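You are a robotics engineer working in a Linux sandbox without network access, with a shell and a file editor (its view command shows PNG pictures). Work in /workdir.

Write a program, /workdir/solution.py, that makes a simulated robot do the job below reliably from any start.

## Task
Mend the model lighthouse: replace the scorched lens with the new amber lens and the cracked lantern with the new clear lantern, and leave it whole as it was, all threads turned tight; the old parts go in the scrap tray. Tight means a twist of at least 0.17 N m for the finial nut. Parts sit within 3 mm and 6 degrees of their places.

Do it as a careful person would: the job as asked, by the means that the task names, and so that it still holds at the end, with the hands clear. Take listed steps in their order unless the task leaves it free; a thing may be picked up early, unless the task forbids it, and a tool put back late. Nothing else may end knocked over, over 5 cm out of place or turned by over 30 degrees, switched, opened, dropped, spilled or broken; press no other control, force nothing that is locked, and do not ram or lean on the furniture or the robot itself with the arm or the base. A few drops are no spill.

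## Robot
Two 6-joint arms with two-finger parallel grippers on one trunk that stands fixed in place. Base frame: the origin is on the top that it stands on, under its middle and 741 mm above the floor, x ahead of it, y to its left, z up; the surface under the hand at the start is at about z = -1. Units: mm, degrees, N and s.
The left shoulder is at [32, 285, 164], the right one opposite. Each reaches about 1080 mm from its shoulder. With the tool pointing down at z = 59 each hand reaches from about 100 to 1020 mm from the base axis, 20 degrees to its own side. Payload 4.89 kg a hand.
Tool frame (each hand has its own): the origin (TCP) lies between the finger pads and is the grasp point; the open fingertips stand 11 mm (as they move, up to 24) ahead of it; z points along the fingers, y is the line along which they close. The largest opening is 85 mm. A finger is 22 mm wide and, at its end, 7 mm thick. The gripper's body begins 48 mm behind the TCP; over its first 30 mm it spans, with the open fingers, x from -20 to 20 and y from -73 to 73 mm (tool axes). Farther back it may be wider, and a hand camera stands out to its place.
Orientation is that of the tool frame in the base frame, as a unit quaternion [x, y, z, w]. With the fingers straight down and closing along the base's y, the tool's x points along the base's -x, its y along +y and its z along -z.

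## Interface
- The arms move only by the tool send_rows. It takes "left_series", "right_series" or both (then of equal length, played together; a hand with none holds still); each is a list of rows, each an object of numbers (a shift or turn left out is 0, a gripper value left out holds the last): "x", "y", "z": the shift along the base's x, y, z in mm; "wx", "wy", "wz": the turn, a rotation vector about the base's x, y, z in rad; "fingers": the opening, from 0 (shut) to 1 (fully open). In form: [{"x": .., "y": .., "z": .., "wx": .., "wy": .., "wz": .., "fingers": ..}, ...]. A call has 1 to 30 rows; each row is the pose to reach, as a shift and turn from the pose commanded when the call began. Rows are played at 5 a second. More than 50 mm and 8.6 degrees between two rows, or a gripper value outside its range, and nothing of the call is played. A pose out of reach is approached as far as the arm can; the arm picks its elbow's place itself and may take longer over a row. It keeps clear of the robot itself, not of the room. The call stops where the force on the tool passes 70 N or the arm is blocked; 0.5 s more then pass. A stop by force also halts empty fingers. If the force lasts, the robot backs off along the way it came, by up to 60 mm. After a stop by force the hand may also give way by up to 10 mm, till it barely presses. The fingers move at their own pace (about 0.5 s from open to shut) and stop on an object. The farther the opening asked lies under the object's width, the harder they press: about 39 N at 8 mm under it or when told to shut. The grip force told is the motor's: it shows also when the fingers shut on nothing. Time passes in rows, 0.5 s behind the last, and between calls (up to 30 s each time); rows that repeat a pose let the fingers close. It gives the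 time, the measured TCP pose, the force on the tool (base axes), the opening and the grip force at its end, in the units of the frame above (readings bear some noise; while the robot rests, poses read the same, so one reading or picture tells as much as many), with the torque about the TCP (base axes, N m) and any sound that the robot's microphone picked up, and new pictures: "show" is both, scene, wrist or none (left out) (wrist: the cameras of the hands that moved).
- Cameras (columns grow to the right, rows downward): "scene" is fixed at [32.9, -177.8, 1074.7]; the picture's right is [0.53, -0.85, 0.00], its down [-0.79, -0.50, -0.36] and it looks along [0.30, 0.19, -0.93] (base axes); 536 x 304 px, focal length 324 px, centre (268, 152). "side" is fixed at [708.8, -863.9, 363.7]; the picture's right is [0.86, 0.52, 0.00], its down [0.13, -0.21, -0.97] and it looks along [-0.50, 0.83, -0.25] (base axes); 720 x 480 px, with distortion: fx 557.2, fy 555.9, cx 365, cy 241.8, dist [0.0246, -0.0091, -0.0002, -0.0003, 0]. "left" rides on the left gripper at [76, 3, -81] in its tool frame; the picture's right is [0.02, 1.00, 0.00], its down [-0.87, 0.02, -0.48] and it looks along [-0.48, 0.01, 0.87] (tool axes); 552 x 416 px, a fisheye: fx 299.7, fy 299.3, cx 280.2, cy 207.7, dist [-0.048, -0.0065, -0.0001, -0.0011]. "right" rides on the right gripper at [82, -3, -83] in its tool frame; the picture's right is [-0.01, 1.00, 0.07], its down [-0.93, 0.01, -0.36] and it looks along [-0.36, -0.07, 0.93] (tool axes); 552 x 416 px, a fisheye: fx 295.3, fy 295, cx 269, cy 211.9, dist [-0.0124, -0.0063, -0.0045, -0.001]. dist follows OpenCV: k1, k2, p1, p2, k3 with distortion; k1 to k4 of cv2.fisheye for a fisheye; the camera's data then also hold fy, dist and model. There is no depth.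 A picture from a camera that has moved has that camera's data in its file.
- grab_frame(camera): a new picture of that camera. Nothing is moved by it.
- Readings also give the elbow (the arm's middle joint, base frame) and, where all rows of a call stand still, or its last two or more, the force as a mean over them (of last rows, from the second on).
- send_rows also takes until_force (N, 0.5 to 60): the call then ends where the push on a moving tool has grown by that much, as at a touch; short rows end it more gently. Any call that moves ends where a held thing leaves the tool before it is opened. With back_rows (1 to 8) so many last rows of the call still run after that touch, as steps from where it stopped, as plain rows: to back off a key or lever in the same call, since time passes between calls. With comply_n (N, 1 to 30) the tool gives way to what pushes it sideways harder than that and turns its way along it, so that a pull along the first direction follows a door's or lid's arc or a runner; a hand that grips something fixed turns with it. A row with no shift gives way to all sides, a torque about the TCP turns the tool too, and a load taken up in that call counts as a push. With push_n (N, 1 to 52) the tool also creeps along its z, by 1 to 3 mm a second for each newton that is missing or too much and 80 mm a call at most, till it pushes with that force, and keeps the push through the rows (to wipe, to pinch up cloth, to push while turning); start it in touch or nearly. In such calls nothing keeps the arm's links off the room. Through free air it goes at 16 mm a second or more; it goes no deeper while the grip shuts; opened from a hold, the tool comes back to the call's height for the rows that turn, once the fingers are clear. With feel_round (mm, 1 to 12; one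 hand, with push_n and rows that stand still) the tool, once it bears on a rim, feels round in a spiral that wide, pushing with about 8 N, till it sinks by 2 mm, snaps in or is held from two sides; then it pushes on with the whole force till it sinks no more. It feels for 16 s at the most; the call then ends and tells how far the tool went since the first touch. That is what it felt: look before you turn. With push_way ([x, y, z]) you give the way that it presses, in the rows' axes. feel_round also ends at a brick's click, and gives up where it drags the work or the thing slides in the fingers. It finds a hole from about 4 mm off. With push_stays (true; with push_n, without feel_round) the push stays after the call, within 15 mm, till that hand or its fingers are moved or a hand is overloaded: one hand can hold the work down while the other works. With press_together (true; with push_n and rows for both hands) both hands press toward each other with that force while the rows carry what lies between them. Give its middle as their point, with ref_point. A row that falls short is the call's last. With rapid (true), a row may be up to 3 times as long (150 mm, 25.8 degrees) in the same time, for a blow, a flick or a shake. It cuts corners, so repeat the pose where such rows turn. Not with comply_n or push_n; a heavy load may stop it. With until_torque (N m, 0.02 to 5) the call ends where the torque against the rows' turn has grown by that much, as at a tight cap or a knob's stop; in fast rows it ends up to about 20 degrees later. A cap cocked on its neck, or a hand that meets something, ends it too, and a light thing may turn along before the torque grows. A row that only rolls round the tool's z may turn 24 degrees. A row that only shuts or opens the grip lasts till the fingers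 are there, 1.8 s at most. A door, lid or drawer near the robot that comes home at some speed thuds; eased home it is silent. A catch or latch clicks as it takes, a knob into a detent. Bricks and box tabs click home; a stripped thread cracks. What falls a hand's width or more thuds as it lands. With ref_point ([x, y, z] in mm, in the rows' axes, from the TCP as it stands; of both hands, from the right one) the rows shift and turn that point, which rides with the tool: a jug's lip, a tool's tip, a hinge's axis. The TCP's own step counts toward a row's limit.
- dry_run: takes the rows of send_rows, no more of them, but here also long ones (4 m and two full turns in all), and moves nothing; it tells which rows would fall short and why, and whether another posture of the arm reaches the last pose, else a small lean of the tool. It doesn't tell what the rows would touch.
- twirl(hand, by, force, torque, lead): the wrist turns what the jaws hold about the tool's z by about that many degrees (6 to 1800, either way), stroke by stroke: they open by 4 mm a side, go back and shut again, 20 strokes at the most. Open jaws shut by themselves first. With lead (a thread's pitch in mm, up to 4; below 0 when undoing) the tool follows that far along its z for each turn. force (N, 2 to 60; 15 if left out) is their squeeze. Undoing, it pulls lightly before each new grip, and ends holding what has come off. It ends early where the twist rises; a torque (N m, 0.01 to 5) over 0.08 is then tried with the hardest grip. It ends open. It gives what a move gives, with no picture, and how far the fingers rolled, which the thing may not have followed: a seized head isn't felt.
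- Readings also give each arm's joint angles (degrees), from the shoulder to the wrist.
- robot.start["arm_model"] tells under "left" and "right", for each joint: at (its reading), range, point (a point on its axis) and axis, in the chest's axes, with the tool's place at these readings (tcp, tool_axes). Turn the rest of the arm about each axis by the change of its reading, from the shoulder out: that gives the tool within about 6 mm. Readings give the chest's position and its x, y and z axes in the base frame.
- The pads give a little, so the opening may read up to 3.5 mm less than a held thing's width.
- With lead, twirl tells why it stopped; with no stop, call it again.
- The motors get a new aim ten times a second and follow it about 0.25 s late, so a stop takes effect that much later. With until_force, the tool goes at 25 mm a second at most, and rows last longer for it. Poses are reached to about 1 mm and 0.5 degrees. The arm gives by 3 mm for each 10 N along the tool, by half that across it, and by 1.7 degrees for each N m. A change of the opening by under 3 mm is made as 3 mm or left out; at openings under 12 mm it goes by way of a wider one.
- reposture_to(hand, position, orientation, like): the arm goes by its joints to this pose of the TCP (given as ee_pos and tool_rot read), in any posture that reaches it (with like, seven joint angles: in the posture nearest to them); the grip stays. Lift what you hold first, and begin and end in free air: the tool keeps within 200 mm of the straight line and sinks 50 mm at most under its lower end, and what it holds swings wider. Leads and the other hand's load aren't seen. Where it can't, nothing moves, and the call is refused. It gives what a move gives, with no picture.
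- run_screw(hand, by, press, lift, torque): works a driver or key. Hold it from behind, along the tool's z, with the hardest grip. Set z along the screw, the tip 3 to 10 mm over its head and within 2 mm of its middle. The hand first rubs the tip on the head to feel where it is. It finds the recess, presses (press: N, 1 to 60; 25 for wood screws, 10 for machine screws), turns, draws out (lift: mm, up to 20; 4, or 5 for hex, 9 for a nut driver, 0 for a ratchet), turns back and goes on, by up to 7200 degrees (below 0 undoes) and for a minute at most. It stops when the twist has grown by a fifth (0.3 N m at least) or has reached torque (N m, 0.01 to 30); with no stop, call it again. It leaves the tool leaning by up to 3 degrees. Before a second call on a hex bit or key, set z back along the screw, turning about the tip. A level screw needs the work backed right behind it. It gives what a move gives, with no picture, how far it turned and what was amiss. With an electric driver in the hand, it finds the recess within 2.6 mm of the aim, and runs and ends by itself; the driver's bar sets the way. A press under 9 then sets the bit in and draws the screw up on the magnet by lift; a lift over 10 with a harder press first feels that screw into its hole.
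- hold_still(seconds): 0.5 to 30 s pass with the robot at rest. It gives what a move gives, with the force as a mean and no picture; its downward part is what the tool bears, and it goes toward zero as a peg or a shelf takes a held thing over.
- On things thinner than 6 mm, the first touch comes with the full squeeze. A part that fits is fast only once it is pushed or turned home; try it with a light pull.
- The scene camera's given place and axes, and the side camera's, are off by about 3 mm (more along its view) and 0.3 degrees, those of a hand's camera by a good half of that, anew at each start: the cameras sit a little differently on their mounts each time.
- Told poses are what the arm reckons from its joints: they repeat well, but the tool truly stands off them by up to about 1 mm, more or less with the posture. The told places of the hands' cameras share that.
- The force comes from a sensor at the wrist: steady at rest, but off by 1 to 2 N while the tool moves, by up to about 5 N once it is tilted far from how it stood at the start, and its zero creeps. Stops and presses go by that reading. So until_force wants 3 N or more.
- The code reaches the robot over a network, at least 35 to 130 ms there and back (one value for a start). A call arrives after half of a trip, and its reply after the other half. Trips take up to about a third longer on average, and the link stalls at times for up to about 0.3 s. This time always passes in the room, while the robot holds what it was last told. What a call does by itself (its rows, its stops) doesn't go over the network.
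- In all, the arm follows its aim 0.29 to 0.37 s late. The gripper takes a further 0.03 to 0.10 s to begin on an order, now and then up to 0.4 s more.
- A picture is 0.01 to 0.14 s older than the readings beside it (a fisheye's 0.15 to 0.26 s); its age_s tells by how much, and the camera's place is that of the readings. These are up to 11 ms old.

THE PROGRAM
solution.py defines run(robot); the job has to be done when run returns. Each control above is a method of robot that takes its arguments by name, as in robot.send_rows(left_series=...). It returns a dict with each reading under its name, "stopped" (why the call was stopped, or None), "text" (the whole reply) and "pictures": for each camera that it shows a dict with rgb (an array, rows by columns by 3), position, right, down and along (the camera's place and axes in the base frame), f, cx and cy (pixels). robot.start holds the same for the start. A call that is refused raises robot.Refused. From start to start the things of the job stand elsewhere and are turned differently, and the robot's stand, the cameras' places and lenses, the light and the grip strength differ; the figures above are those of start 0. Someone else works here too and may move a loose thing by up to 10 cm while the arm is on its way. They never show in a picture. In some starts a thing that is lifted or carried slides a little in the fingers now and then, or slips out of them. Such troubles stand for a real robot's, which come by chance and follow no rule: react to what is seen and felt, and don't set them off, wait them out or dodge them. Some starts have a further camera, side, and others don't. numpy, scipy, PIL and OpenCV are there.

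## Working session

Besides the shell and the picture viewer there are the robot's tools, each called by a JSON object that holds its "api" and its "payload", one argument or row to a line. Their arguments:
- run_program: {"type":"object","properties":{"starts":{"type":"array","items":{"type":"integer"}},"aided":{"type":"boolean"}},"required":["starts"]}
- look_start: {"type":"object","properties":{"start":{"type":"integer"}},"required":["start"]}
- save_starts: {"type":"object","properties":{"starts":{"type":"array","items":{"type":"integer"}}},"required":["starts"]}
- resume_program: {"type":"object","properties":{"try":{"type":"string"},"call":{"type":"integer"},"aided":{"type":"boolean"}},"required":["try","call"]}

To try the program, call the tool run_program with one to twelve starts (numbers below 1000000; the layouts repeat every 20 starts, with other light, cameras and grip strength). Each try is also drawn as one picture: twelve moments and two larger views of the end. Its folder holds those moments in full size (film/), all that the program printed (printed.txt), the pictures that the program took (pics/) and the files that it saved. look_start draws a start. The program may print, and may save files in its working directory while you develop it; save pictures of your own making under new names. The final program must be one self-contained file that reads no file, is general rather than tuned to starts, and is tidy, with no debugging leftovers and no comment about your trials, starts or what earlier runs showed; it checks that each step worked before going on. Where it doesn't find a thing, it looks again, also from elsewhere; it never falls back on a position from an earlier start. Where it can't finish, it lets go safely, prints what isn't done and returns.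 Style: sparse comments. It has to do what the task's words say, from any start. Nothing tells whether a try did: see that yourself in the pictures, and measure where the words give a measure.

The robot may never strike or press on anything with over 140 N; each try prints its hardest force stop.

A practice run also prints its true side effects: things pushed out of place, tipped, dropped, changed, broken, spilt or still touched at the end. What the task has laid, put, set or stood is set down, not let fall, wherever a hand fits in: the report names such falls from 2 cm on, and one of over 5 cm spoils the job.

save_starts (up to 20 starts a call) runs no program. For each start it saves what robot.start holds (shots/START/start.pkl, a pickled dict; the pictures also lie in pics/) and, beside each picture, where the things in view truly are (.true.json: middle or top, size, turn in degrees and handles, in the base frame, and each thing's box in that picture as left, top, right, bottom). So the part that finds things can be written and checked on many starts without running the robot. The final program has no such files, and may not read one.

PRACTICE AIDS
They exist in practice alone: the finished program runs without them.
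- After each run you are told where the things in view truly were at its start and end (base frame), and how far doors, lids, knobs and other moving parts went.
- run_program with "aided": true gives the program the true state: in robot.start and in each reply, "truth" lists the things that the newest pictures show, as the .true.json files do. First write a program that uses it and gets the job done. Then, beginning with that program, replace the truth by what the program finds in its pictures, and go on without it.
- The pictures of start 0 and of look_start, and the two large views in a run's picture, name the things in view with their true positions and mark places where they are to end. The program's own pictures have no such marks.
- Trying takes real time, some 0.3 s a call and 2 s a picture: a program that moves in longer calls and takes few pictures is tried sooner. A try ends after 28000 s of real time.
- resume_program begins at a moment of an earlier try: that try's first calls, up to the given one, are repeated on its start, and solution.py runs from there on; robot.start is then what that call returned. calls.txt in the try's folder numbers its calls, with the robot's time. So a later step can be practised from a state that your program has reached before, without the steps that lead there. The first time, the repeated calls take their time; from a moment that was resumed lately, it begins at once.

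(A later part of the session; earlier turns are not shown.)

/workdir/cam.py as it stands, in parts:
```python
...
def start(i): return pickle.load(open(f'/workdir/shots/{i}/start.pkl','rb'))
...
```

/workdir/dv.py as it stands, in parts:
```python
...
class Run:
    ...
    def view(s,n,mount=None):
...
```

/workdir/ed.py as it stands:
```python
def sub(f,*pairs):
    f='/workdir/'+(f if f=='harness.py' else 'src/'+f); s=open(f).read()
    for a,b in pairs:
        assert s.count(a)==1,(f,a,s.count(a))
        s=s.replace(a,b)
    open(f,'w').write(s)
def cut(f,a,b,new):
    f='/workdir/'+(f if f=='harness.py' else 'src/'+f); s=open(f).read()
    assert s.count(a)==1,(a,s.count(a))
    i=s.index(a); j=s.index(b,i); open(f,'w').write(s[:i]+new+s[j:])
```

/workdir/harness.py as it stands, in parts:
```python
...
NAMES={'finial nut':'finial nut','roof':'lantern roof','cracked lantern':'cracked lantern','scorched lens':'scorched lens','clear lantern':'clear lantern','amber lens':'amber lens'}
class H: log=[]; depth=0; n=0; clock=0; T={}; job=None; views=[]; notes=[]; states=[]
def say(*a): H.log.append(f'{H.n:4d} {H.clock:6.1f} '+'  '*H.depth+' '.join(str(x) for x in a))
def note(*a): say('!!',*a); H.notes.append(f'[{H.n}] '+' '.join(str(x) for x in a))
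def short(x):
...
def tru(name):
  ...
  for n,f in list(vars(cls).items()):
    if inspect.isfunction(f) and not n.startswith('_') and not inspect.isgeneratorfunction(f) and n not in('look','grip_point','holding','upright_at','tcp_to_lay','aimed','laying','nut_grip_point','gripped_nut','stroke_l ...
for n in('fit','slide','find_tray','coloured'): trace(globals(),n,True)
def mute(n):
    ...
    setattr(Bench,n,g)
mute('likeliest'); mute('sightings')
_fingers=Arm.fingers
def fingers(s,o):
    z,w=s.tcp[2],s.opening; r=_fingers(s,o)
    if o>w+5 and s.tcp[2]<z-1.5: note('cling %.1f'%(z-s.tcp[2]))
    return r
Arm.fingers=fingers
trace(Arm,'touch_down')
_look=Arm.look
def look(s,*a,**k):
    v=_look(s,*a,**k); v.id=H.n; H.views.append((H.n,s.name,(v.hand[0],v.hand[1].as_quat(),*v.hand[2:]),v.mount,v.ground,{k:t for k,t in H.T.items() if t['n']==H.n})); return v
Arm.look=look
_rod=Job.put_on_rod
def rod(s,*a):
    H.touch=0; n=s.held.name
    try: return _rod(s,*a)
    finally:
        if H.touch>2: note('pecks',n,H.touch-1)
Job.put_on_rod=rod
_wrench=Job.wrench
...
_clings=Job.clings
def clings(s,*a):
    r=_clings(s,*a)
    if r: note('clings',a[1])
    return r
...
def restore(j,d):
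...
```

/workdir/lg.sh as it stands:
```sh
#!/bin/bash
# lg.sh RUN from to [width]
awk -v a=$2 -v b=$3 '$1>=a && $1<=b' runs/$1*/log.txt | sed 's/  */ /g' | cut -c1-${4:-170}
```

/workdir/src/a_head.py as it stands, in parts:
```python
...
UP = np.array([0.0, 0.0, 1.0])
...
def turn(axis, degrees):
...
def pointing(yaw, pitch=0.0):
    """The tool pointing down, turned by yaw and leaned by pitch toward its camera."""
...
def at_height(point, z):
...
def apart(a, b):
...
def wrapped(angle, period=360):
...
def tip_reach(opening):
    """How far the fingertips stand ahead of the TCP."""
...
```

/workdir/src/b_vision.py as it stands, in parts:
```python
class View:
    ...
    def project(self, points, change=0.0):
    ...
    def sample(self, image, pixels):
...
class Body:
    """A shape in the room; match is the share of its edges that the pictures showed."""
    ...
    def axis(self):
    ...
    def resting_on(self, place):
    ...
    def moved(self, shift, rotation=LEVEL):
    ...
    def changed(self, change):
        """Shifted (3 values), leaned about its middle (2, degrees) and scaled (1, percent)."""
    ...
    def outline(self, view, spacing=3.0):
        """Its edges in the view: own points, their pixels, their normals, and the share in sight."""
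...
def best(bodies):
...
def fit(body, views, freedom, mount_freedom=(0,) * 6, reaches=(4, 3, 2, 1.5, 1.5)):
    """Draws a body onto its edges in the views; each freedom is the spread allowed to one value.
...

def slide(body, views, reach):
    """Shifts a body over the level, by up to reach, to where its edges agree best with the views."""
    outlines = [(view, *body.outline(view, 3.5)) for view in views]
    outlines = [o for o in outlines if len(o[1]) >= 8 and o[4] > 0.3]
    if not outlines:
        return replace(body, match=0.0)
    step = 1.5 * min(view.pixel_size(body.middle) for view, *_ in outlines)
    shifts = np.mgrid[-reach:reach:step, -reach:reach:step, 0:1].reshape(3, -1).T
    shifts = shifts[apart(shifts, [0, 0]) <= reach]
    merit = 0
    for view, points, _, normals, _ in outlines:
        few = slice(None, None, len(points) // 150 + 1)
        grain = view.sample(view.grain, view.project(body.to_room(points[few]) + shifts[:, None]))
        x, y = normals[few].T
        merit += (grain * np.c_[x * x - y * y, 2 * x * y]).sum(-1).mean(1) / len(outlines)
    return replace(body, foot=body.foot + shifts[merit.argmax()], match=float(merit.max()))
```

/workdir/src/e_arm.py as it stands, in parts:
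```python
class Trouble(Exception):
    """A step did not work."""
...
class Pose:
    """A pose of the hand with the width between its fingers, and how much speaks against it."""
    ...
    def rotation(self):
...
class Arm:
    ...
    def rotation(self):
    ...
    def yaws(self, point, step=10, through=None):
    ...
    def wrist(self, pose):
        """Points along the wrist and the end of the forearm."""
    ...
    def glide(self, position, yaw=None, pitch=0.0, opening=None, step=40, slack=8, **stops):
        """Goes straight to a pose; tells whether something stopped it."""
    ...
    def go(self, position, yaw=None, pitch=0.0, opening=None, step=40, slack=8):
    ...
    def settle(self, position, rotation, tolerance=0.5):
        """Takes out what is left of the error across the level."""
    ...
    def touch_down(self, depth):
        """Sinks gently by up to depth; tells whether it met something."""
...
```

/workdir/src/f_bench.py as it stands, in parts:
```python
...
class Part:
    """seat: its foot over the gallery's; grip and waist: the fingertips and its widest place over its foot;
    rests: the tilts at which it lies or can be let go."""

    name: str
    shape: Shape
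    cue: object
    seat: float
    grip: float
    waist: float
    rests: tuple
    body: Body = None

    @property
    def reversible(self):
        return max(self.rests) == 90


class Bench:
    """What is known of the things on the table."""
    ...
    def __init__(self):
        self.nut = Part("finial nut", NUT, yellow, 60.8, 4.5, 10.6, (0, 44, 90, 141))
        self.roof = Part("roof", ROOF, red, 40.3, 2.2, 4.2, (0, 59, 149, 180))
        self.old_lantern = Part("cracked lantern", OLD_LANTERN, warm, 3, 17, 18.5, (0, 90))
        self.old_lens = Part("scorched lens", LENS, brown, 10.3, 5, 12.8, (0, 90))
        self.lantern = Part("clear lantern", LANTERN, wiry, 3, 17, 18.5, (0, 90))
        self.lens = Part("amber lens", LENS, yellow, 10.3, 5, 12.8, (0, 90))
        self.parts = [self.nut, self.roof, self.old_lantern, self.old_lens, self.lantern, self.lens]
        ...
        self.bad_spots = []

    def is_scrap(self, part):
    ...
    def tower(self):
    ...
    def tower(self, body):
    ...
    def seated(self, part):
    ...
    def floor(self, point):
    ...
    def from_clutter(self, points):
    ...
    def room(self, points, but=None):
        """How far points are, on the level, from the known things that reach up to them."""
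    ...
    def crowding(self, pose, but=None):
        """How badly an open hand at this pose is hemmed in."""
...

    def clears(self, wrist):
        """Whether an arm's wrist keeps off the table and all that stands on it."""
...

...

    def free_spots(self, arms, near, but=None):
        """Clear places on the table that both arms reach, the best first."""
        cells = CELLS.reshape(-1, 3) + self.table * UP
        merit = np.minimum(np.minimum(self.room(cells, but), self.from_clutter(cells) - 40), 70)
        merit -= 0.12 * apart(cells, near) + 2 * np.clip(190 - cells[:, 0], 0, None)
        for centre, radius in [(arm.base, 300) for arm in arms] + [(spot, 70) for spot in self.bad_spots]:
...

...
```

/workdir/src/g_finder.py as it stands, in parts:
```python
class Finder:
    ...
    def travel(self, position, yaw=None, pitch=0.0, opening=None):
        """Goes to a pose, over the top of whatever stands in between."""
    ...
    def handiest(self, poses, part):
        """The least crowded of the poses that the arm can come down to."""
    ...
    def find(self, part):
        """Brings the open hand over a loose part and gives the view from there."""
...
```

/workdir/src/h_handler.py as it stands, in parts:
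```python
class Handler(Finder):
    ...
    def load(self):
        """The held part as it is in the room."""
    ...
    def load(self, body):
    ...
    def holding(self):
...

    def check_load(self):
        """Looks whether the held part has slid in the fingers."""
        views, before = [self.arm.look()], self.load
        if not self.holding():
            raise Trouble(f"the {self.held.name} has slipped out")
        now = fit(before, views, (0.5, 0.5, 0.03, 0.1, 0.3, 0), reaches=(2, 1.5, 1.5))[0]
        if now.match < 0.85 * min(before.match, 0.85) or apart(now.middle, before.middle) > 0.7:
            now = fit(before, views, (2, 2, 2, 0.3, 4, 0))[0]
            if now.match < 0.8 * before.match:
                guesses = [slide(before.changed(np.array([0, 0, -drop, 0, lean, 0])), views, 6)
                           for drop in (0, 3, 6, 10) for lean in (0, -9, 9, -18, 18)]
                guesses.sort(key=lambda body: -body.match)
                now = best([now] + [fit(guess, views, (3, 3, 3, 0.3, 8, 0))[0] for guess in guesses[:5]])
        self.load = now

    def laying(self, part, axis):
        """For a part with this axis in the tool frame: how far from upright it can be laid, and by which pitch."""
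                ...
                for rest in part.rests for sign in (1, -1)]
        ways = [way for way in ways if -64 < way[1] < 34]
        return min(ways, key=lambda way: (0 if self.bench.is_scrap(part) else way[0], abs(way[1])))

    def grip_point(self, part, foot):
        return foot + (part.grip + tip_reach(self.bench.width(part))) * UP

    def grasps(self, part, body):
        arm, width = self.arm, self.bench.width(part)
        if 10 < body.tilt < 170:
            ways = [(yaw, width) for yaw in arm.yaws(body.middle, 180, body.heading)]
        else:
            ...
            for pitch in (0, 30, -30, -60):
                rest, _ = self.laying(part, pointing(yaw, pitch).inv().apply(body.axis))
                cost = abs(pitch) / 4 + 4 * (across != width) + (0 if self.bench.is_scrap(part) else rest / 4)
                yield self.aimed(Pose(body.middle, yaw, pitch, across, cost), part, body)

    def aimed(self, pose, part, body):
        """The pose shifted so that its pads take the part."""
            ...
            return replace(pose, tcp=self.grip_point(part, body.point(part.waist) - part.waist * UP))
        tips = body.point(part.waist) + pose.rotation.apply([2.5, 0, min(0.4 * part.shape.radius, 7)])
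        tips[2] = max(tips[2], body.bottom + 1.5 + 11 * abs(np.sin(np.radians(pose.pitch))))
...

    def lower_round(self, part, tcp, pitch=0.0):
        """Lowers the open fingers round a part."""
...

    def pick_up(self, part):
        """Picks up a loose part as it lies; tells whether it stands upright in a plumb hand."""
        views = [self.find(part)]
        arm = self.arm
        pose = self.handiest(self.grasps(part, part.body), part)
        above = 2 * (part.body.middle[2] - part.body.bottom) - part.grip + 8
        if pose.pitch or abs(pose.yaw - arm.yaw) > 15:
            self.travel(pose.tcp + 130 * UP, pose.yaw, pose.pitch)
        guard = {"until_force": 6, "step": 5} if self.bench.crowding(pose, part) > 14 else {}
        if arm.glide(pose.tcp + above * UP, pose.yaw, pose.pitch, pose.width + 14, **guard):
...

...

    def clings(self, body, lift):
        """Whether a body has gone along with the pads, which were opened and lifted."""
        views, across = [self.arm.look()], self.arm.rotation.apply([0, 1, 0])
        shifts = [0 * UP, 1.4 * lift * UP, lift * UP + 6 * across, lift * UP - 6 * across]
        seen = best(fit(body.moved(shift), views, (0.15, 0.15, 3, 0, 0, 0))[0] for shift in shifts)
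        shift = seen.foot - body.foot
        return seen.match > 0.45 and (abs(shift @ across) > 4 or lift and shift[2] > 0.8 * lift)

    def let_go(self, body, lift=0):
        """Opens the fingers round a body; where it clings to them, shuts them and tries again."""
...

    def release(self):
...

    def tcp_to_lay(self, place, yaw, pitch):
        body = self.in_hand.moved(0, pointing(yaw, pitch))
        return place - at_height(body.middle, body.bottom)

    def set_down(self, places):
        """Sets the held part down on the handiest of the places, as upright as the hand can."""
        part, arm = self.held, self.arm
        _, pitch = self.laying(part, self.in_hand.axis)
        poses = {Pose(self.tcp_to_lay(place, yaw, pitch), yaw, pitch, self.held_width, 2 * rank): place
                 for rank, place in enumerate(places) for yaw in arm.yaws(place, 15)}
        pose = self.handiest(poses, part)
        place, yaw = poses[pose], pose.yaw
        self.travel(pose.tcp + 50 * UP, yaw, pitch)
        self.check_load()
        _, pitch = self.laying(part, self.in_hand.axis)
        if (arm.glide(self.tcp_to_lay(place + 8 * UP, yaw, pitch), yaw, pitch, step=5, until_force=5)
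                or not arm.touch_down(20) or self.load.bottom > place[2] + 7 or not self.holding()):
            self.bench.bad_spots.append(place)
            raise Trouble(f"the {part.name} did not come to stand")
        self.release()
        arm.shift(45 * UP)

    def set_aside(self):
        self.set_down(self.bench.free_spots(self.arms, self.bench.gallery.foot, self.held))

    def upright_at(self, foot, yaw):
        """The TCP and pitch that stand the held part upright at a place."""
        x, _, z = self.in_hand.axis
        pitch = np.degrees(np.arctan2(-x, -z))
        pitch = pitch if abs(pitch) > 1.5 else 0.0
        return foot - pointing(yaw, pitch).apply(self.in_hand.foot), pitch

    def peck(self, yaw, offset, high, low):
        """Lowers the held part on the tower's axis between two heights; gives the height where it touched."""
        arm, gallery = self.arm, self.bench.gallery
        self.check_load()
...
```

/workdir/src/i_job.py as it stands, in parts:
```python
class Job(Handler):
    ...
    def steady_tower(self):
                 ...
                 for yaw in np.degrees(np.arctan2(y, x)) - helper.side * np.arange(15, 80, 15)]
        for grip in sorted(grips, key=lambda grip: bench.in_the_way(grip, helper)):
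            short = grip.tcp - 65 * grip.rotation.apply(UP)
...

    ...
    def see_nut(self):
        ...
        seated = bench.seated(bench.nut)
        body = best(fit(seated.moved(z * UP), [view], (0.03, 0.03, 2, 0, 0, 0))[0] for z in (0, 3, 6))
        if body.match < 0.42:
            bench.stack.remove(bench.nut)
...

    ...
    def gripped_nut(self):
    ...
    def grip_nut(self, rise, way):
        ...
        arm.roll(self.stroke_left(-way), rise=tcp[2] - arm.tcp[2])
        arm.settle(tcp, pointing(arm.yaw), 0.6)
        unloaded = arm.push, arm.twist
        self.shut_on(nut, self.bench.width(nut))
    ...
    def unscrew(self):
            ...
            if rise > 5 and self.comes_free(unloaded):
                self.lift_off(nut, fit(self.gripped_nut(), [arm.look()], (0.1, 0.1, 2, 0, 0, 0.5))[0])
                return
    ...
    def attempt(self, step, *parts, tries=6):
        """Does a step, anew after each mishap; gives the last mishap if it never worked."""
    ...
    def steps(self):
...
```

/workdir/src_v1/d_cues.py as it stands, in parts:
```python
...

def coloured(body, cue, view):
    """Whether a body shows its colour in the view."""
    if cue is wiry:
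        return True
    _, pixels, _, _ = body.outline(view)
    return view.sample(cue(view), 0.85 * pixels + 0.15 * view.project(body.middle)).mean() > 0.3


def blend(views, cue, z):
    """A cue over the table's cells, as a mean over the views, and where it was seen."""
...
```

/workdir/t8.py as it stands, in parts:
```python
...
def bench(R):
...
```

```bash
cd /workdir && python3 - <<'E'
from ed import *
sub('b_vision.py',('''def slide(body, views, reach):''','''def fit_height(body, views, rises=(-3, 0, 3, 6)):
    return best(fit(body.moved(rise * UP), views, (0.1, 0.1, 2, 0, 0, 0))[0] for rise in rises)


def slide(body, views, reach):'''))
cut('d_cues.py','def coloured','def blend','''def coloured(body, cue, view):
    """Whether a body shows its colour in the view, where glare leaves it any."""
    _, pixels, _, _ = body.outline(view)
    own, any_warm = (view.sample(c(view), 0.85 * pixels + 0.15 * view.project(body.middle)).mean() for c in (cue, warm))
    return cue is wiry or own > 0.3 * any_warm > 0.04


''')
sub('f_bench.py',('(0, 59, 149, 180)','(0, 59, 86, 180)'),
('''        merit = np.minimum(np.minimum(self.room(cells, but), self.from_clutter(cells) - 40), 70)
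''','''        open_table = self.from_clutter(cells)
        merit = np.minimum(np.minimum(self.room(cells, but), open_table - 40), 70) + 0.1 * open_table
'''))
sub('b_vision.py',('''    @property
    def heading(self):''','''    @property
    def lying(self):
        return 10 < self.tilt < 170

    @property
    def heading(self):'''))
cut('h_handler.py','    def check_load','    def laying','''    def check_load(self):
        """Looks whether the held part has slid in the fingers."""
        views, before = [self.arm.look()], self.load
        if not self.holding():
            raise Trouble(f"the {self.held.name} has slipped out")
        now = fit(before, views, (0.5, 0.5, 0.03, 0.1, 0.3, 0), reaches=(2, 1.5, 1.5))[0]
        if now.match < np.clip(0.85 * before.match, 0.45, 0.72) or apart(now.middle, before.middle) > 0.7:
            now = fit(before, views, (2, 2, 2, 0.3, 4, 0))[0]
            if now.match < max(0.8 * before.match, 0.45):
                guesses = [slide(before.changed(np.array([0, 0, rise, 0, lean, 0])), views, 9)
                           for rise in range(-12, 22, 3) for lean in (0, -9, 9, -18, 18, -30, 30)]
                guesses.sort(key=lambda body: -body.match)
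                now = best([now] + [fit(guess, views, (3, 3, 3, 0.3, 8, 0))[0] for guess in guesses[:8]])
        self.load = now

''')
sub('h_handler.py',('if 10 < body.tilt < 170:','if body.lying:'),
('[2.5, 0, min(0.4 * part.shape.radius, 7)]','[2.5, 0, 9]'),
('if -64 < way[1] < 34','if -68 < way[1] < 36'),
('''    def pick_up(self, part):
        """Picks up a loose part as it lies; tells whether it stands upright in a plumb hand."""
        views = [self.find(part)]
        arm = self.arm
        pose = self.handiest(self.grasps(part, part.body), part)
''','''    def drag_clear(self, part):
        """Pulls a part that lies hemmed in a little way into the open, by any grip that fits."""
        arm, body, place = self.arm, part.body, self.bench.floor(part.body.middle)
        sizes = body.scale * np.array([2 * part.shape.radius, part.shape.height])
        pose = self.handiest((self.aimed(Pose(place, yaw, pitch, np.hypot(*sizes) - 6, pitch / 8), part, body)
                              for yaw in arm.yaws(place) for pitch in (0, 18)), part)
        way = max((turn(UP, heading).apply([45, 0, 0]) for heading in range(0, 360, 20)),
                  key=lambda way: self.bench.room(place + np.outer([0.3, 0.6, 1], way), part).sum())
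        self.travel(pose.tcp + 120 * UP, pose.yaw, pose.pitch, pose.width + 14)
        self.lower_round(part, pose.tcp, pose.pitch)
        arm.fingers(sizes.min() - 5)
        arm.shift(way + 3 * UP, step=5, until_force=8)
        arm.fingers(pose.width + 14)
        part.body = body.moved(at_height(arm.tcp - pose.tcp, 0))
        arm.shift(50 * UP)

    def pick_up(self, part):
        """Picks up a loose part as it lies; tells whether it stands upright in a plumb hand."""
        for dragged in (False, True):
            views = [self.find(part)]
            pose = self.handiest(self.grasps(part, part.body), part)
            hemmed_in = self.bench.crowding(pose, part) > 14
            if dragged or not (hemmed_in and part.body.lying):
                break
            self.drag_clear(part)
        arm = self.arm
'''),
('if self.bench.crowding(pose, part) > 14 else {}','if hemmed_in else {}'))
cut('h_handler.py','    def clings','    def let_go','''    def clings(self, body, lift):
        """Whether a body has gone along with the pads, which were opened and lifted."""
        views, across = [self.arm.look()], self.arm.rotation.apply([0, 1, 0])
        seen = best(fit_height(body.moved(side * across), views) for side in (0, -6, 6))
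        shift = seen.foot - body.foot
        risen = lift > 0 and body.match > 0.45 and shift[2] > 0.8 * lift
        return seen.match > 0.45 and (risen or abs(shift @ across) > 4)

''')
cut('h_handler.py','    def tcp_to_lay','    def set_aside','''    def tcp_to_lay(self, place, yaw, pitch):
        body = self.in_hand.moved(0, pointing(yaw, pitch))
        tips = pointing(yaw, pitch).apply([[x, 0, tip_reach(self.held_width)] for x in (-11, 11)])
        return place - at_height(body.middle, min(body.bottom, *tips[:, 2]))

    def next_grasp_cost(self, place, yaw, pitch):
        """How awkward the held part will be to stand up once it is laid down in this way."""
        part, body = self.held, self.in_hand.moved(0, pointing(yaw, pitch)).resting_on(place)
        if not body.lying or self.bench.is_scrap(part):
            return 0
        return min(pose.cost + self.bench.crowding(pose, part) for pose in self.grasps(part, body) if pose.pitch >= 0)

    def set_down(self, places):
        """Sets the held part down on the handiest of the places, as upright as the hand can."""
        part, arm = self.held, self.arm
        _, pitch = self.laying(part, self.in_hand.axis)
        poses = {Pose(self.tcp_to_lay(place, yaw, pitch), yaw, pitch, self.held_width,
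                      2 * rank + 2 * self.next_grasp_cost(place, yaw, pitch)): place
                 for rank, place in enumerate(places) for yaw in arm.yaws(place, 15)}
        pose = self.handiest(poses, part)
        place, yaw = poses[pose], pose.yaw
        self.travel(pose.tcp + 50 * UP, yaw, pitch)
        self.check_load()
        pitch = np.clip(self.laying(part, self.in_hand.axis)[1], pitch - 20, pitch + 20)
        tcp = self.tcp_to_lay(place, yaw, pitch)
        touched = arm.glide(tcp + 8 * UP, yaw, pitch, step=5, until_force=5) or arm.touch_down(20)
        if not self.holding():
            raise Trouble(f"the {part.name} has slipped out")
        if not touched or arm.tcp[2] > tcp[2] + 7:
            self.bench.bad_spots.append(place)
            raise Trouble(f"the {part.name} did not come to stand")
        self.release()
        arm.shift(45 * UP)

''')
sub('h_handler.py',('''        self.check_load()
        foot = at_height(gallery.foot''','''        self.check_load()
        if self.held is not self.bench.roof and self.grip_point(self.held, self.load.foot)[2] > arm.tcp[2] + 5:
            raise Trouble(f"the {self.held.name} has slid too deep between the fingers")
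        foot = at_height(gallery.foot'''))
sub('i_job.py',('''        body = best(fit(seated.moved(z * UP), [view], (0.03, 0.03, 2, 0, 0, 0))[0] for z in (0, 3, 6))
''','''        body = fit_height(seated, [view], (0, 3, 6))
'''),
('''        arm.settle(tcp, pointing(arm.yaw), 0.6)
        unloaded''','''        if abs(arm.tcp[2] - tcp[2]) > 1.5:
            arm.go(tcp)
        arm.settle(tcp, pointing(arm.yaw), 0.7)
        unloaded'''),
('fit(self.gripped_nut(), [arm.look()], (0.1, 0.1, 2, 0, 0, 0.5))[0]','fit_height(self.gripped_nut(), [arm.look()])'),
('tries=6','tries=8'))
sub('harness.py',("'gripped_nut',","'gripped_nut','next_grasp_cost',"),
("mute('likeliest'); mute('sightings')","""mute('likeliest'); mute('sightings')
_fh=fit_height
def fit_height(*a):
    k=len(H.log); r=_fh(*a); del H.log[k:]; say('fit_height',short(r)); return r
_cl=Job.check_load
def cl(s):
    k=len(H.log); _cl(s)
    if len(H.log)>k+20: del H.log[k+3:-9]
Job.check_load=cl
def carry_on(robot,run_name,call,lost=None,steps=1):
    job=Job(robot); S=[s for s in pickle.load(open(f'/workdir/runs/{run_name}/states.pkl','rb')) if s[0]<=call]; restore(job,S[-1][3])
    V=[v for v in pickle.load(open(f'/workdir/runs/{run_name}/views.pkl','rb')) if v[0]<=call]
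    for v in V:
        job.arm=job.arms[v[1]=='left']; job.arm.mount,job.arm.ground=v[3],v[4]; job.arm.calibrated=bool(v[3].any())
    todo=job.steps()[len(S)-1:][:steps]; part=todo[0][2]
    if part in job.bench.stack: job.bench.stack.remove(part)
    part.body=None if lost is None else Body(part.shape,job.bench.floor(np.array([*lost,0.])),job.bench.gallery.scale)
    for name,*step in todo: note(name,'->',job.attempt(*step,tries=3))
    note(tru(NAMES[part.name]))"""))
E
cat > x_on.py <<'E'

CASES={'044_start42':(179,(128,106)),'044_start45':(134,(412,0)),'044_start55':(135,(395,69)),'044_start40':(274,(288,-319))}
def _run(robot):
    for r,(call,lost) in CASES.items():
        v=[v for v in pickle.load(open(f'/workdir/runs/{r}/views.pkl','rb')) if v[0]==call][0]
        if np.linalg.norm(v[2][0]-robot.start[v[1]+'_ee_pos'])<3: return carry_on(robot,r,call,lost)
_lk=Bench.likeliest
def lk(s,part,*a):
    r=_lk(s,part,*a); t=H.T.get(NAMES[part.name])
    if t: note(' lies',t['centre'],t['tilt'],'seen t%.0f m%.2f'%(r.tilt,r.match))
    return r
Bench.likeliest=lk
E
./mk.sh dev x_on.py
```

```text
(no output)
```

{"api": "resume_program", "payload": {
  "try": "044_start42",
  "call": 179,
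  "aided": true
}}

```text
start 42: the program ran to its end; ended at 264 s after 24 calls; force stops 0; side effects: lh roof is still touched; picture: runs/045_start42/film.png
truly, at the start (base frame, mm): lighthouse tower middle [341.0, 43.0, 78.0], turned -66.0 degrees; amber lens middle [273.0, 340.0, 13.0], turned 143.0 degrees; clear lantern middle [323.0, 234.0, 19.0], turned -146.0 degrees; lantern roof middle [340.0, 42.0, 137.0], turned -66.0 degrees; finial nut middle [340.0, 42.0, 159.0], turned -66.0 degrees; cracked lantern middle [340.0, 42.0, 109.0], turned -66.0 degrees; scrap tray top [350.0, -143.0, 0.0], turned -83.0 degrees; water jug middle [560.0, 74.0, 101.0], turned 85.0 degrees; scrap tray middle [350.0, -143.0, 9.0], turned -83.0 degrees; spares tray middle [301.0, 291.0, 2.0], turned -84.0 degrees; polishing cloth middle [420.0, -380.0, 14.0], its own corners [[500.0, -397.0, -3.0], [514.0, -322.0, 9.0], [312.0, -383.0, -3.0], [397.0, -496.0, -3.0]], 29% lying open
truly, at the end (base frame, mm): lighthouse tower middle [341.0, 43.0, 78.0], turned -66.0 degrees; amber lens middle [273.0, 340.0, 13.0], turned 143.0 degrees; clear lantern middle [323.0, 234.0, 19.0], turned -146.0 degrees; lantern roof middle [127.0, 105.0, 235.0], turned -67.0 degrees; finial nut middle [208.0, 17.0, 8.0], turned 85.0 degrees; scorched lens middle [340.0, 42.0, 110.0], turned -66.0 degrees; cracked lantern middle [340.0, 42.0, 109.0], turned -66.0 degrees; scrap tray top [350.0, -143.0, 0.0], turned -83.0 degrees; spares tray middle [301.0, 291.0, 2.0], turned -84.0 degrees; scrap tray middle [350.0, -143.0, 9.0], turned -83.0 degrees
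[4]  lies [128.0, 106.0, 6.0] 180 seen t180 m0.92
[19] TROUBLE in handiest : there is no room for the hand with the roof
[22] TROUBLE in handiest : there is no room for the hand with the roof
[24] TROUBLE in handiest : there is no room for the hand with the roof
[24] take off the roof -> there is no room for the hand with the roof
[24] lantern roof@24 [127.0, 105.0, 235.0] z[225.0, 245.0] yaw-67.0 tilt180
cpu 4
```

{"api": "resume_program", "payload": {
  "try": "044_start45",
  "call": 134,
  "aided": true
}}

```text
start 45: the program ran to its end; ended at 324 s after 124 calls; force stops 0; side effects: none; picture: runs/046_start45/film.png
truly, at the start (base frame, mm): lighthouse tower middle [345.0, -16.0, 75.0], turned -93.0 degrees; amber lens middle [354.0, 281.0, 8.0], turned 106.0 degrees; clear lantern middle [382.0, 171.0, 14.0], turned -127.0 degrees; lantern roof middle [344.0, -16.0, 137.0], turned -93.0 degrees; finial nut middle [344.0, -16.0, 159.0], turned -93.0 degrees; cracked lantern middle [344.0, -16.0, 107.0], turned -93.0 degrees; scrap tray top [400.0, -222.0, -5.0], turned -96.0 degrees; small spray bottle middle [567.0, 278.0, 104.0], turned -21.0 degrees; red t-shirt middle [474.0, 482.0, 32.0], its own corners (two of the hem, then the upper outer ends) [[473.0, 556.0, -3.0], [491.0, 471.0, -3.0], [371.0, 464.0, -4.0], [555.0, 538.0, -4.0]], the middle of its top edge [404.0, 408.0, 0.0], 16% lying open; spares tray middle [366.0, 229.0, -3.0], turned -91.0 degrees; shirt basket middle [465.0, 486.0, 20.0], turned -178.0 degrees; scrap tray middle [400.0, -222.0, 4.0], turned -96.0 degrees
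truly, at the end (base frame, mm): lighthouse tower middle [345.0, -16.0, 75.0], turned -90.0 degrees; amber lens middle [354.0, 281.0, 8.0], turned 106.0 degrees; clear lantern middle [382.0, 171.0, 14.0], turned -127.0 degrees; lantern roof middle [344.0, -17.0, 137.0], turned -90.0 degrees; finial nut middle [473.0, -62.0, 4.0], turned 0.0 degrees; cracked lantern middle [344.0, -17.0, 107.0], turned -90.0 degrees; scrap tray top [400.0, -222.0, -5.0], turned -96.0 degrees; scrap tray middle [400.0, -222.0, 4.0], turned -96.0 degrees; spares tray middle [366.0, 229.0, -3.0], turned -91.0 degrees; small spray bottle middle [567.0, 278.0, 104.0], turned -21.0 degrees; polishing cloth middle [460.0, -440.0, 9.0], its own corners [[539.0, -458.0, -8.0], [554.0, -383.0, 4.0], [351.0, -441.0, -8.0], [435.0, -556.0, -8.0]], 29% lying open
[4]  lies [412.0, 0.0, 2.0] 141 seen t141 m0.71
[17]  lies [457.0, 20.0, 2.0] 141 seen t141 m0.85
[50]  lies [469.0, -62.0, 4.0] 90 seen t91 m0.95
[76]  lies [470.0, -65.0, 5.0] 46 seen t44 m0.90
[102]  lies [472.0, -64.0, 4.0] 0 seen t0 m0.92
[124] take off the finial nut -> None
[124] finial nut@124 [473.0, -62.0, 4.0] z[-9.0, 16.0] yaw0.0 tilt0
cpu 5
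```

```bash
cd /workdir; ./lg.sh 045_start42 4 19 200 | grep -E "dry|<- hand|load B"; python3 - <<'E'
from ed import *
cut('f_bench.py','    def clears','    def free_spots','''    def wrist_gap(self, wrist):
        """How far a wrist is from unknown things; beside its own trunk the robot looks out for itself."""
        return self.from_clutter(wrist)[wrist[:, 0] > 200].min(initial=999)

    def clears(self, wrist):
        """Whether an arm's wrist keeps off the table and all that stands on it."""
        heights = wrist[:, 2] - self.table
        return heights.min() > 72 and min(self.room(wrist - 50 * UP).min(), self.wrist_gap(wrist[heights < 200])) > 60

    def in_the_way(self, grip, wrist):
        """How much stands near the wrist and the camera of a hand that leans in toward the tower."""
        camera = grip.tcp + grip.rotation.apply([[105, 0, -75]])
        return max(0, 80 - self.wrist_gap(wrist)) + 4 * max(0, 30 - self.room(camera)[0])

''')
sub('i_job.py',('bench.in_the_way(grip, helper)','bench.in_the_way(grip, helper.wrist(grip))'))
cut('h_handler.py','    def laying','    def grip_point','''    def layings(self, part, axis):
        """The pitches that lay down a part with this axis in the tool frame, each with what speaks against it."""
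        if abs(axis[1]) > 0.7:
            ways = [(90, 0.0)]
        else:
            lean = np.degrees(np.arctan2(-axis[0], -axis[2]))
            ways = {(rest, wrapped(lean - sign * rest, 180 if part.reversible else 360))
                    for rest in part.rests for sign in (1, -1)}
        return [((0 if self.bench.is_scrap(part) else rest) + abs(pitch) / 8, pitch)
                for rest, pitch in ways if -68 < pitch < 38]

''')
sub('h_handler.py',('''                rest, _ = self.laying(part, pointing(yaw, pitch).inv().apply(body.axis))
                cost = abs(pitch) / 4 + 4 * (across != width) + (0 if self.bench.is_scrap(part) else rest / 4)
''','''                laying, _ = min(self.layings(part, pointing(yaw, pitch).inv().apply(body.axis)))
                cost = (abs(pitch) + laying) / 4 + 4 * (across != width)
'''),
('''        _, pitch = self.laying(part, self.in_hand.axis)
        poses = {Pose(self.tcp_to_lay(place, yaw, pitch), yaw, pitch, self.held_width,
                      2 * rank + 2 * self.next_grasp_cost(place, yaw, pitch)): place
                 for rank, place in enumerate(places) for yaw in arm.yaws(place, 15)}
        pose = self.handiest(poses, part)
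        place, yaw = poses[pose], pose.yaw
        self.travel(pose.tcp + 50 * UP, yaw, pitch)
        self.check_load()
        pitch = np.clip(self.laying(part, self.in_hand.axis)[1], pitch - 20, pitch + 20)
''','''        poses = {Pose(self.tcp_to_lay(place, yaw, pitch), yaw, pitch, self.held_width,
                      2 * rank + cost + 2 * self.next_grasp_cost(place, yaw, pitch)): place
                 for rank, place in enumerate(places) for cost, pitch in self.layings(part, self.in_hand.axis)
                 for yaw in arm.yaws(place, 15)}
        pose = self.handiest(poses, part)
        place, yaw = poses[pose], pose.yaw
        self.travel(pose.tcp + 50 * UP, yaw, pose.pitch)
        before = self.in_hand.axis
        self.check_load()
        pitch = np.clip(pose.pitch + np.degrees(np.cross(before, self.in_hand.axis)[1]), -68, 38)
'''))
E
python3 - <<'E'
import sys; sys.path.insert(0,'/workdir')
import numpy as np
f=lambda l:np.array([-np.sin(np.radians(l)),0,-np.cos(np.radians(l))])
print(np.degrees(np.cross(f(10),f(15))[1]))
E
./mk.sh dev x_on.py
```

```text
 5 238.8 <- handiest P([127.89 112.49 20.97] y-92 p30 w54 c29)
 17 254.5 load B([127.48 104.77 16.48] s0.984 t179.9 m0.63) mid [127.49 104.75 6.4 ] in hand [-4.54 -0.02 7.82] lantern roof@17 [128.0, 105.0, 6.0] z[-4.0, 16.0] yaw-67.0 tilt180
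 19 255.9 dry right hand would fall short: row 4, 5 (row 4: joint 3 at its end (1 is at the shoulder); short by 1.0 mm and 37.0 degrees; no clea
4.993656219768744
```

{"api": "resume_program", "payload": {
  "try": "044_start42",
  "call": 179,
  "aided": true
}}

```text
start 42: the program ran to its end; ended at 374 s after 137 calls; force stops 0; side effects: none; picture: runs/047_start42/film.png
truly, at the start (base frame, mm): lighthouse tower middle [341.0, 43.0, 78.0], turned -66.0 degrees; amber lens middle [273.0, 340.0, 13.0], turned 143.0 degrees; clear lantern middle [323.0, 234.0, 19.0], turned -146.0 degrees; lantern roof middle [340.0, 42.0, 137.0], turned -66.0 degrees; finial nut middle [340.0, 42.0, 159.0], turned -66.0 degrees; cracked lantern middle [340.0, 42.0, 109.0], turned -66.0 degrees; scrap tray top [350.0, -143.0, 0.0], turned -83.0 degrees; water jug middle [560.0, 74.0, 101.0], turned 85.0 degrees; scrap tray middle [350.0, -143.0, 9.0], turned -83.0 degrees; spares tray middle [301.0, 291.0, 2.0], turned -84.0 degrees; polishing cloth middle [420.0, -380.0, 14.0], its own corners [[500.0, -397.0, -3.0], [514.0, -322.0, 9.0], [312.0, -383.0, -3.0], [397.0, -496.0, -3.0]], 29% lying open
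truly, at the end (base frame, mm): lighthouse tower middle [341.0, 43.0, 78.0], turned -66.0 degrees; amber lens middle [273.0, 340.0, 13.0], turned 143.0 degrees; clear lantern middle [323.0, 234.0, 19.0], turned -146.0 degrees; lantern roof middle [225.0, 109.0, 6.0], turned -63.0 degrees; finial nut middle [208.0, 17.0, 8.0], turned 85.0 degrees; scorched lens middle [340.0, 42.0, 110.0], turned -66.0 degrees; cracked lantern middle [340.0, 42.0, 109.0], turned -66.0 degrees; scrap tray top [350.0, -143.0, 0.0], turned -83.0 degrees; spares tray middle [301.0, 291.0, 2.0], turned -84.0 degrees; scrap tray middle [350.0, -143.0, 9.0], turned -83.0 degrees; water jug middle [560.0, 74.0, 101.0], turned 85.0 degrees
[4]  lies [128.0, 106.0, 6.0] 180 seen t180 m0.89
[51]  lies [225.0, 109.0, 6.0] 180 seen t180 m0.92
[83]  lies [186.0, -72.0, 23.0] 86 seen t86 m0.77
[115]  lies [223.0, 111.0, 6.0] 0 seen t0 m0.94
[137] take off the roof -> None
[137] lantern roof@137 [225.0, 109.0, 6.0] z[-4.0, 16.0] yaw-63.0 tilt0
cpu 13
```

```bash
cd /workdir; ./lg.sh 047_start42 4 115 170 | grep -E "<- hand|load B"; ./lg.sh 047_start42 4 115 200 | grep dry | sed 's/^ [0-9]* [0-9.]* //; s/short by.*//' | sort | uniq -c
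```

```text
 5 238.8 <- handiest P([128.06 112.59 20.83] y-92 p30 w54 c31)
 17 254.6 load B([127.62 104.91 16.4 ] s0.984 t179.9 m0.60) mid [127.62 104.89 6.31] in hand [-4.18 0.07 7.95] lantern roof@17 [128.0, 105.0, 6.0] z[-4.0, 16.0] yaw-67.0 
 35 255.9 <- handiest P([224.15 115.58 21.91] y-91 p30 w54 c184)
 40 263.6 load B([223.78 107.16 67.37] s0.984 t179.7 m0.68) mid [223.72 107.16 57.28] in hand [-4.33 -0.17 8.03] lantern roof@40 [224.0, 108.0, 57.0] z[47.0, 68.0] yaw-66
 48 272.6 <- handiest P([224.25 108.84 19.46] y-91 p0 w54 c0)
 52 275.2 <- handiest P([224.84 116.65 21.14] y-91 p30 w54 c31)
 62 286.8 load B([224.59 108.54 16.3 ] s0.986 t179.9 m0.73) mid [224.6 108.52 6.2 ] in hand [-4.98 -0.57 8.54] lantern roof@62 [225.0, 109.0, 6.0] z[-4.0, 17.0] yaw-66.0 
 67 288.1 <- handiest P([182.92 -55.32 32.03] y124 p-64 w54 c115)
 72 300.0 load B([186.12 -59.71 73.6 ] s0.986 t86.1 m0.59) mid [191.67 -68.12 74.29] in hand [-5.61 -0.31 8.6 ] lantern roof@72 [192.0, -68.0, 75.0] z[38.0, 111.0] yaw-13
 80 309.2 <- handiest P([192. -68.1 19.46] y129 p0 w54 c0)
 84 312.8 <- handiest P([188.03 -75.44 31.8 ] y122 p30 w54 c9)
 94 325.6 load B([181.15 -64.63 22.07] s0.977 t85.7 m0.88) mid [186.46 -73.08 22.82] in hand [-6.65 -0.18 14.15] lantern roof@94 [187.0, -72.0, 23.0] z[-10.0, 55.0] yaw-1
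 97 327.0 <- handiest P([218.37 113.62 17.45] y134 p-56 w54 c7)
 102 335.7 load B([224.37 107.68 53.75] s0.977 t0.1 m0.95) mid [224.38 107.7 63.76] in hand [-6.64 -0.22 14.17] lantern roof@102 [225.0, 107.0, 63.0] z[52.0, 73.0] yaw-58
 110 344.6 <- handiest P([223.74 107.75 19.46] y109 p0 w54 c0)
      1 dry right hand would fall short: row 4, 5 (row 4: joint 3 at its end (1 is at the shoulder); 
      2 dry right hand would fall short: row 4, 5 (row 4: the arm can't take that pose from this posture; 
      6 dry right hand would fall short: row 4, 5 (row 4: the arm would meet the robot's body; 
      4 dry right hand would fall short: row 5 (row 5: the arm would meet the other arm; 
      7 dry right hand would fall short: row 5 (row 5: the arm would meet the robot's body; 
```

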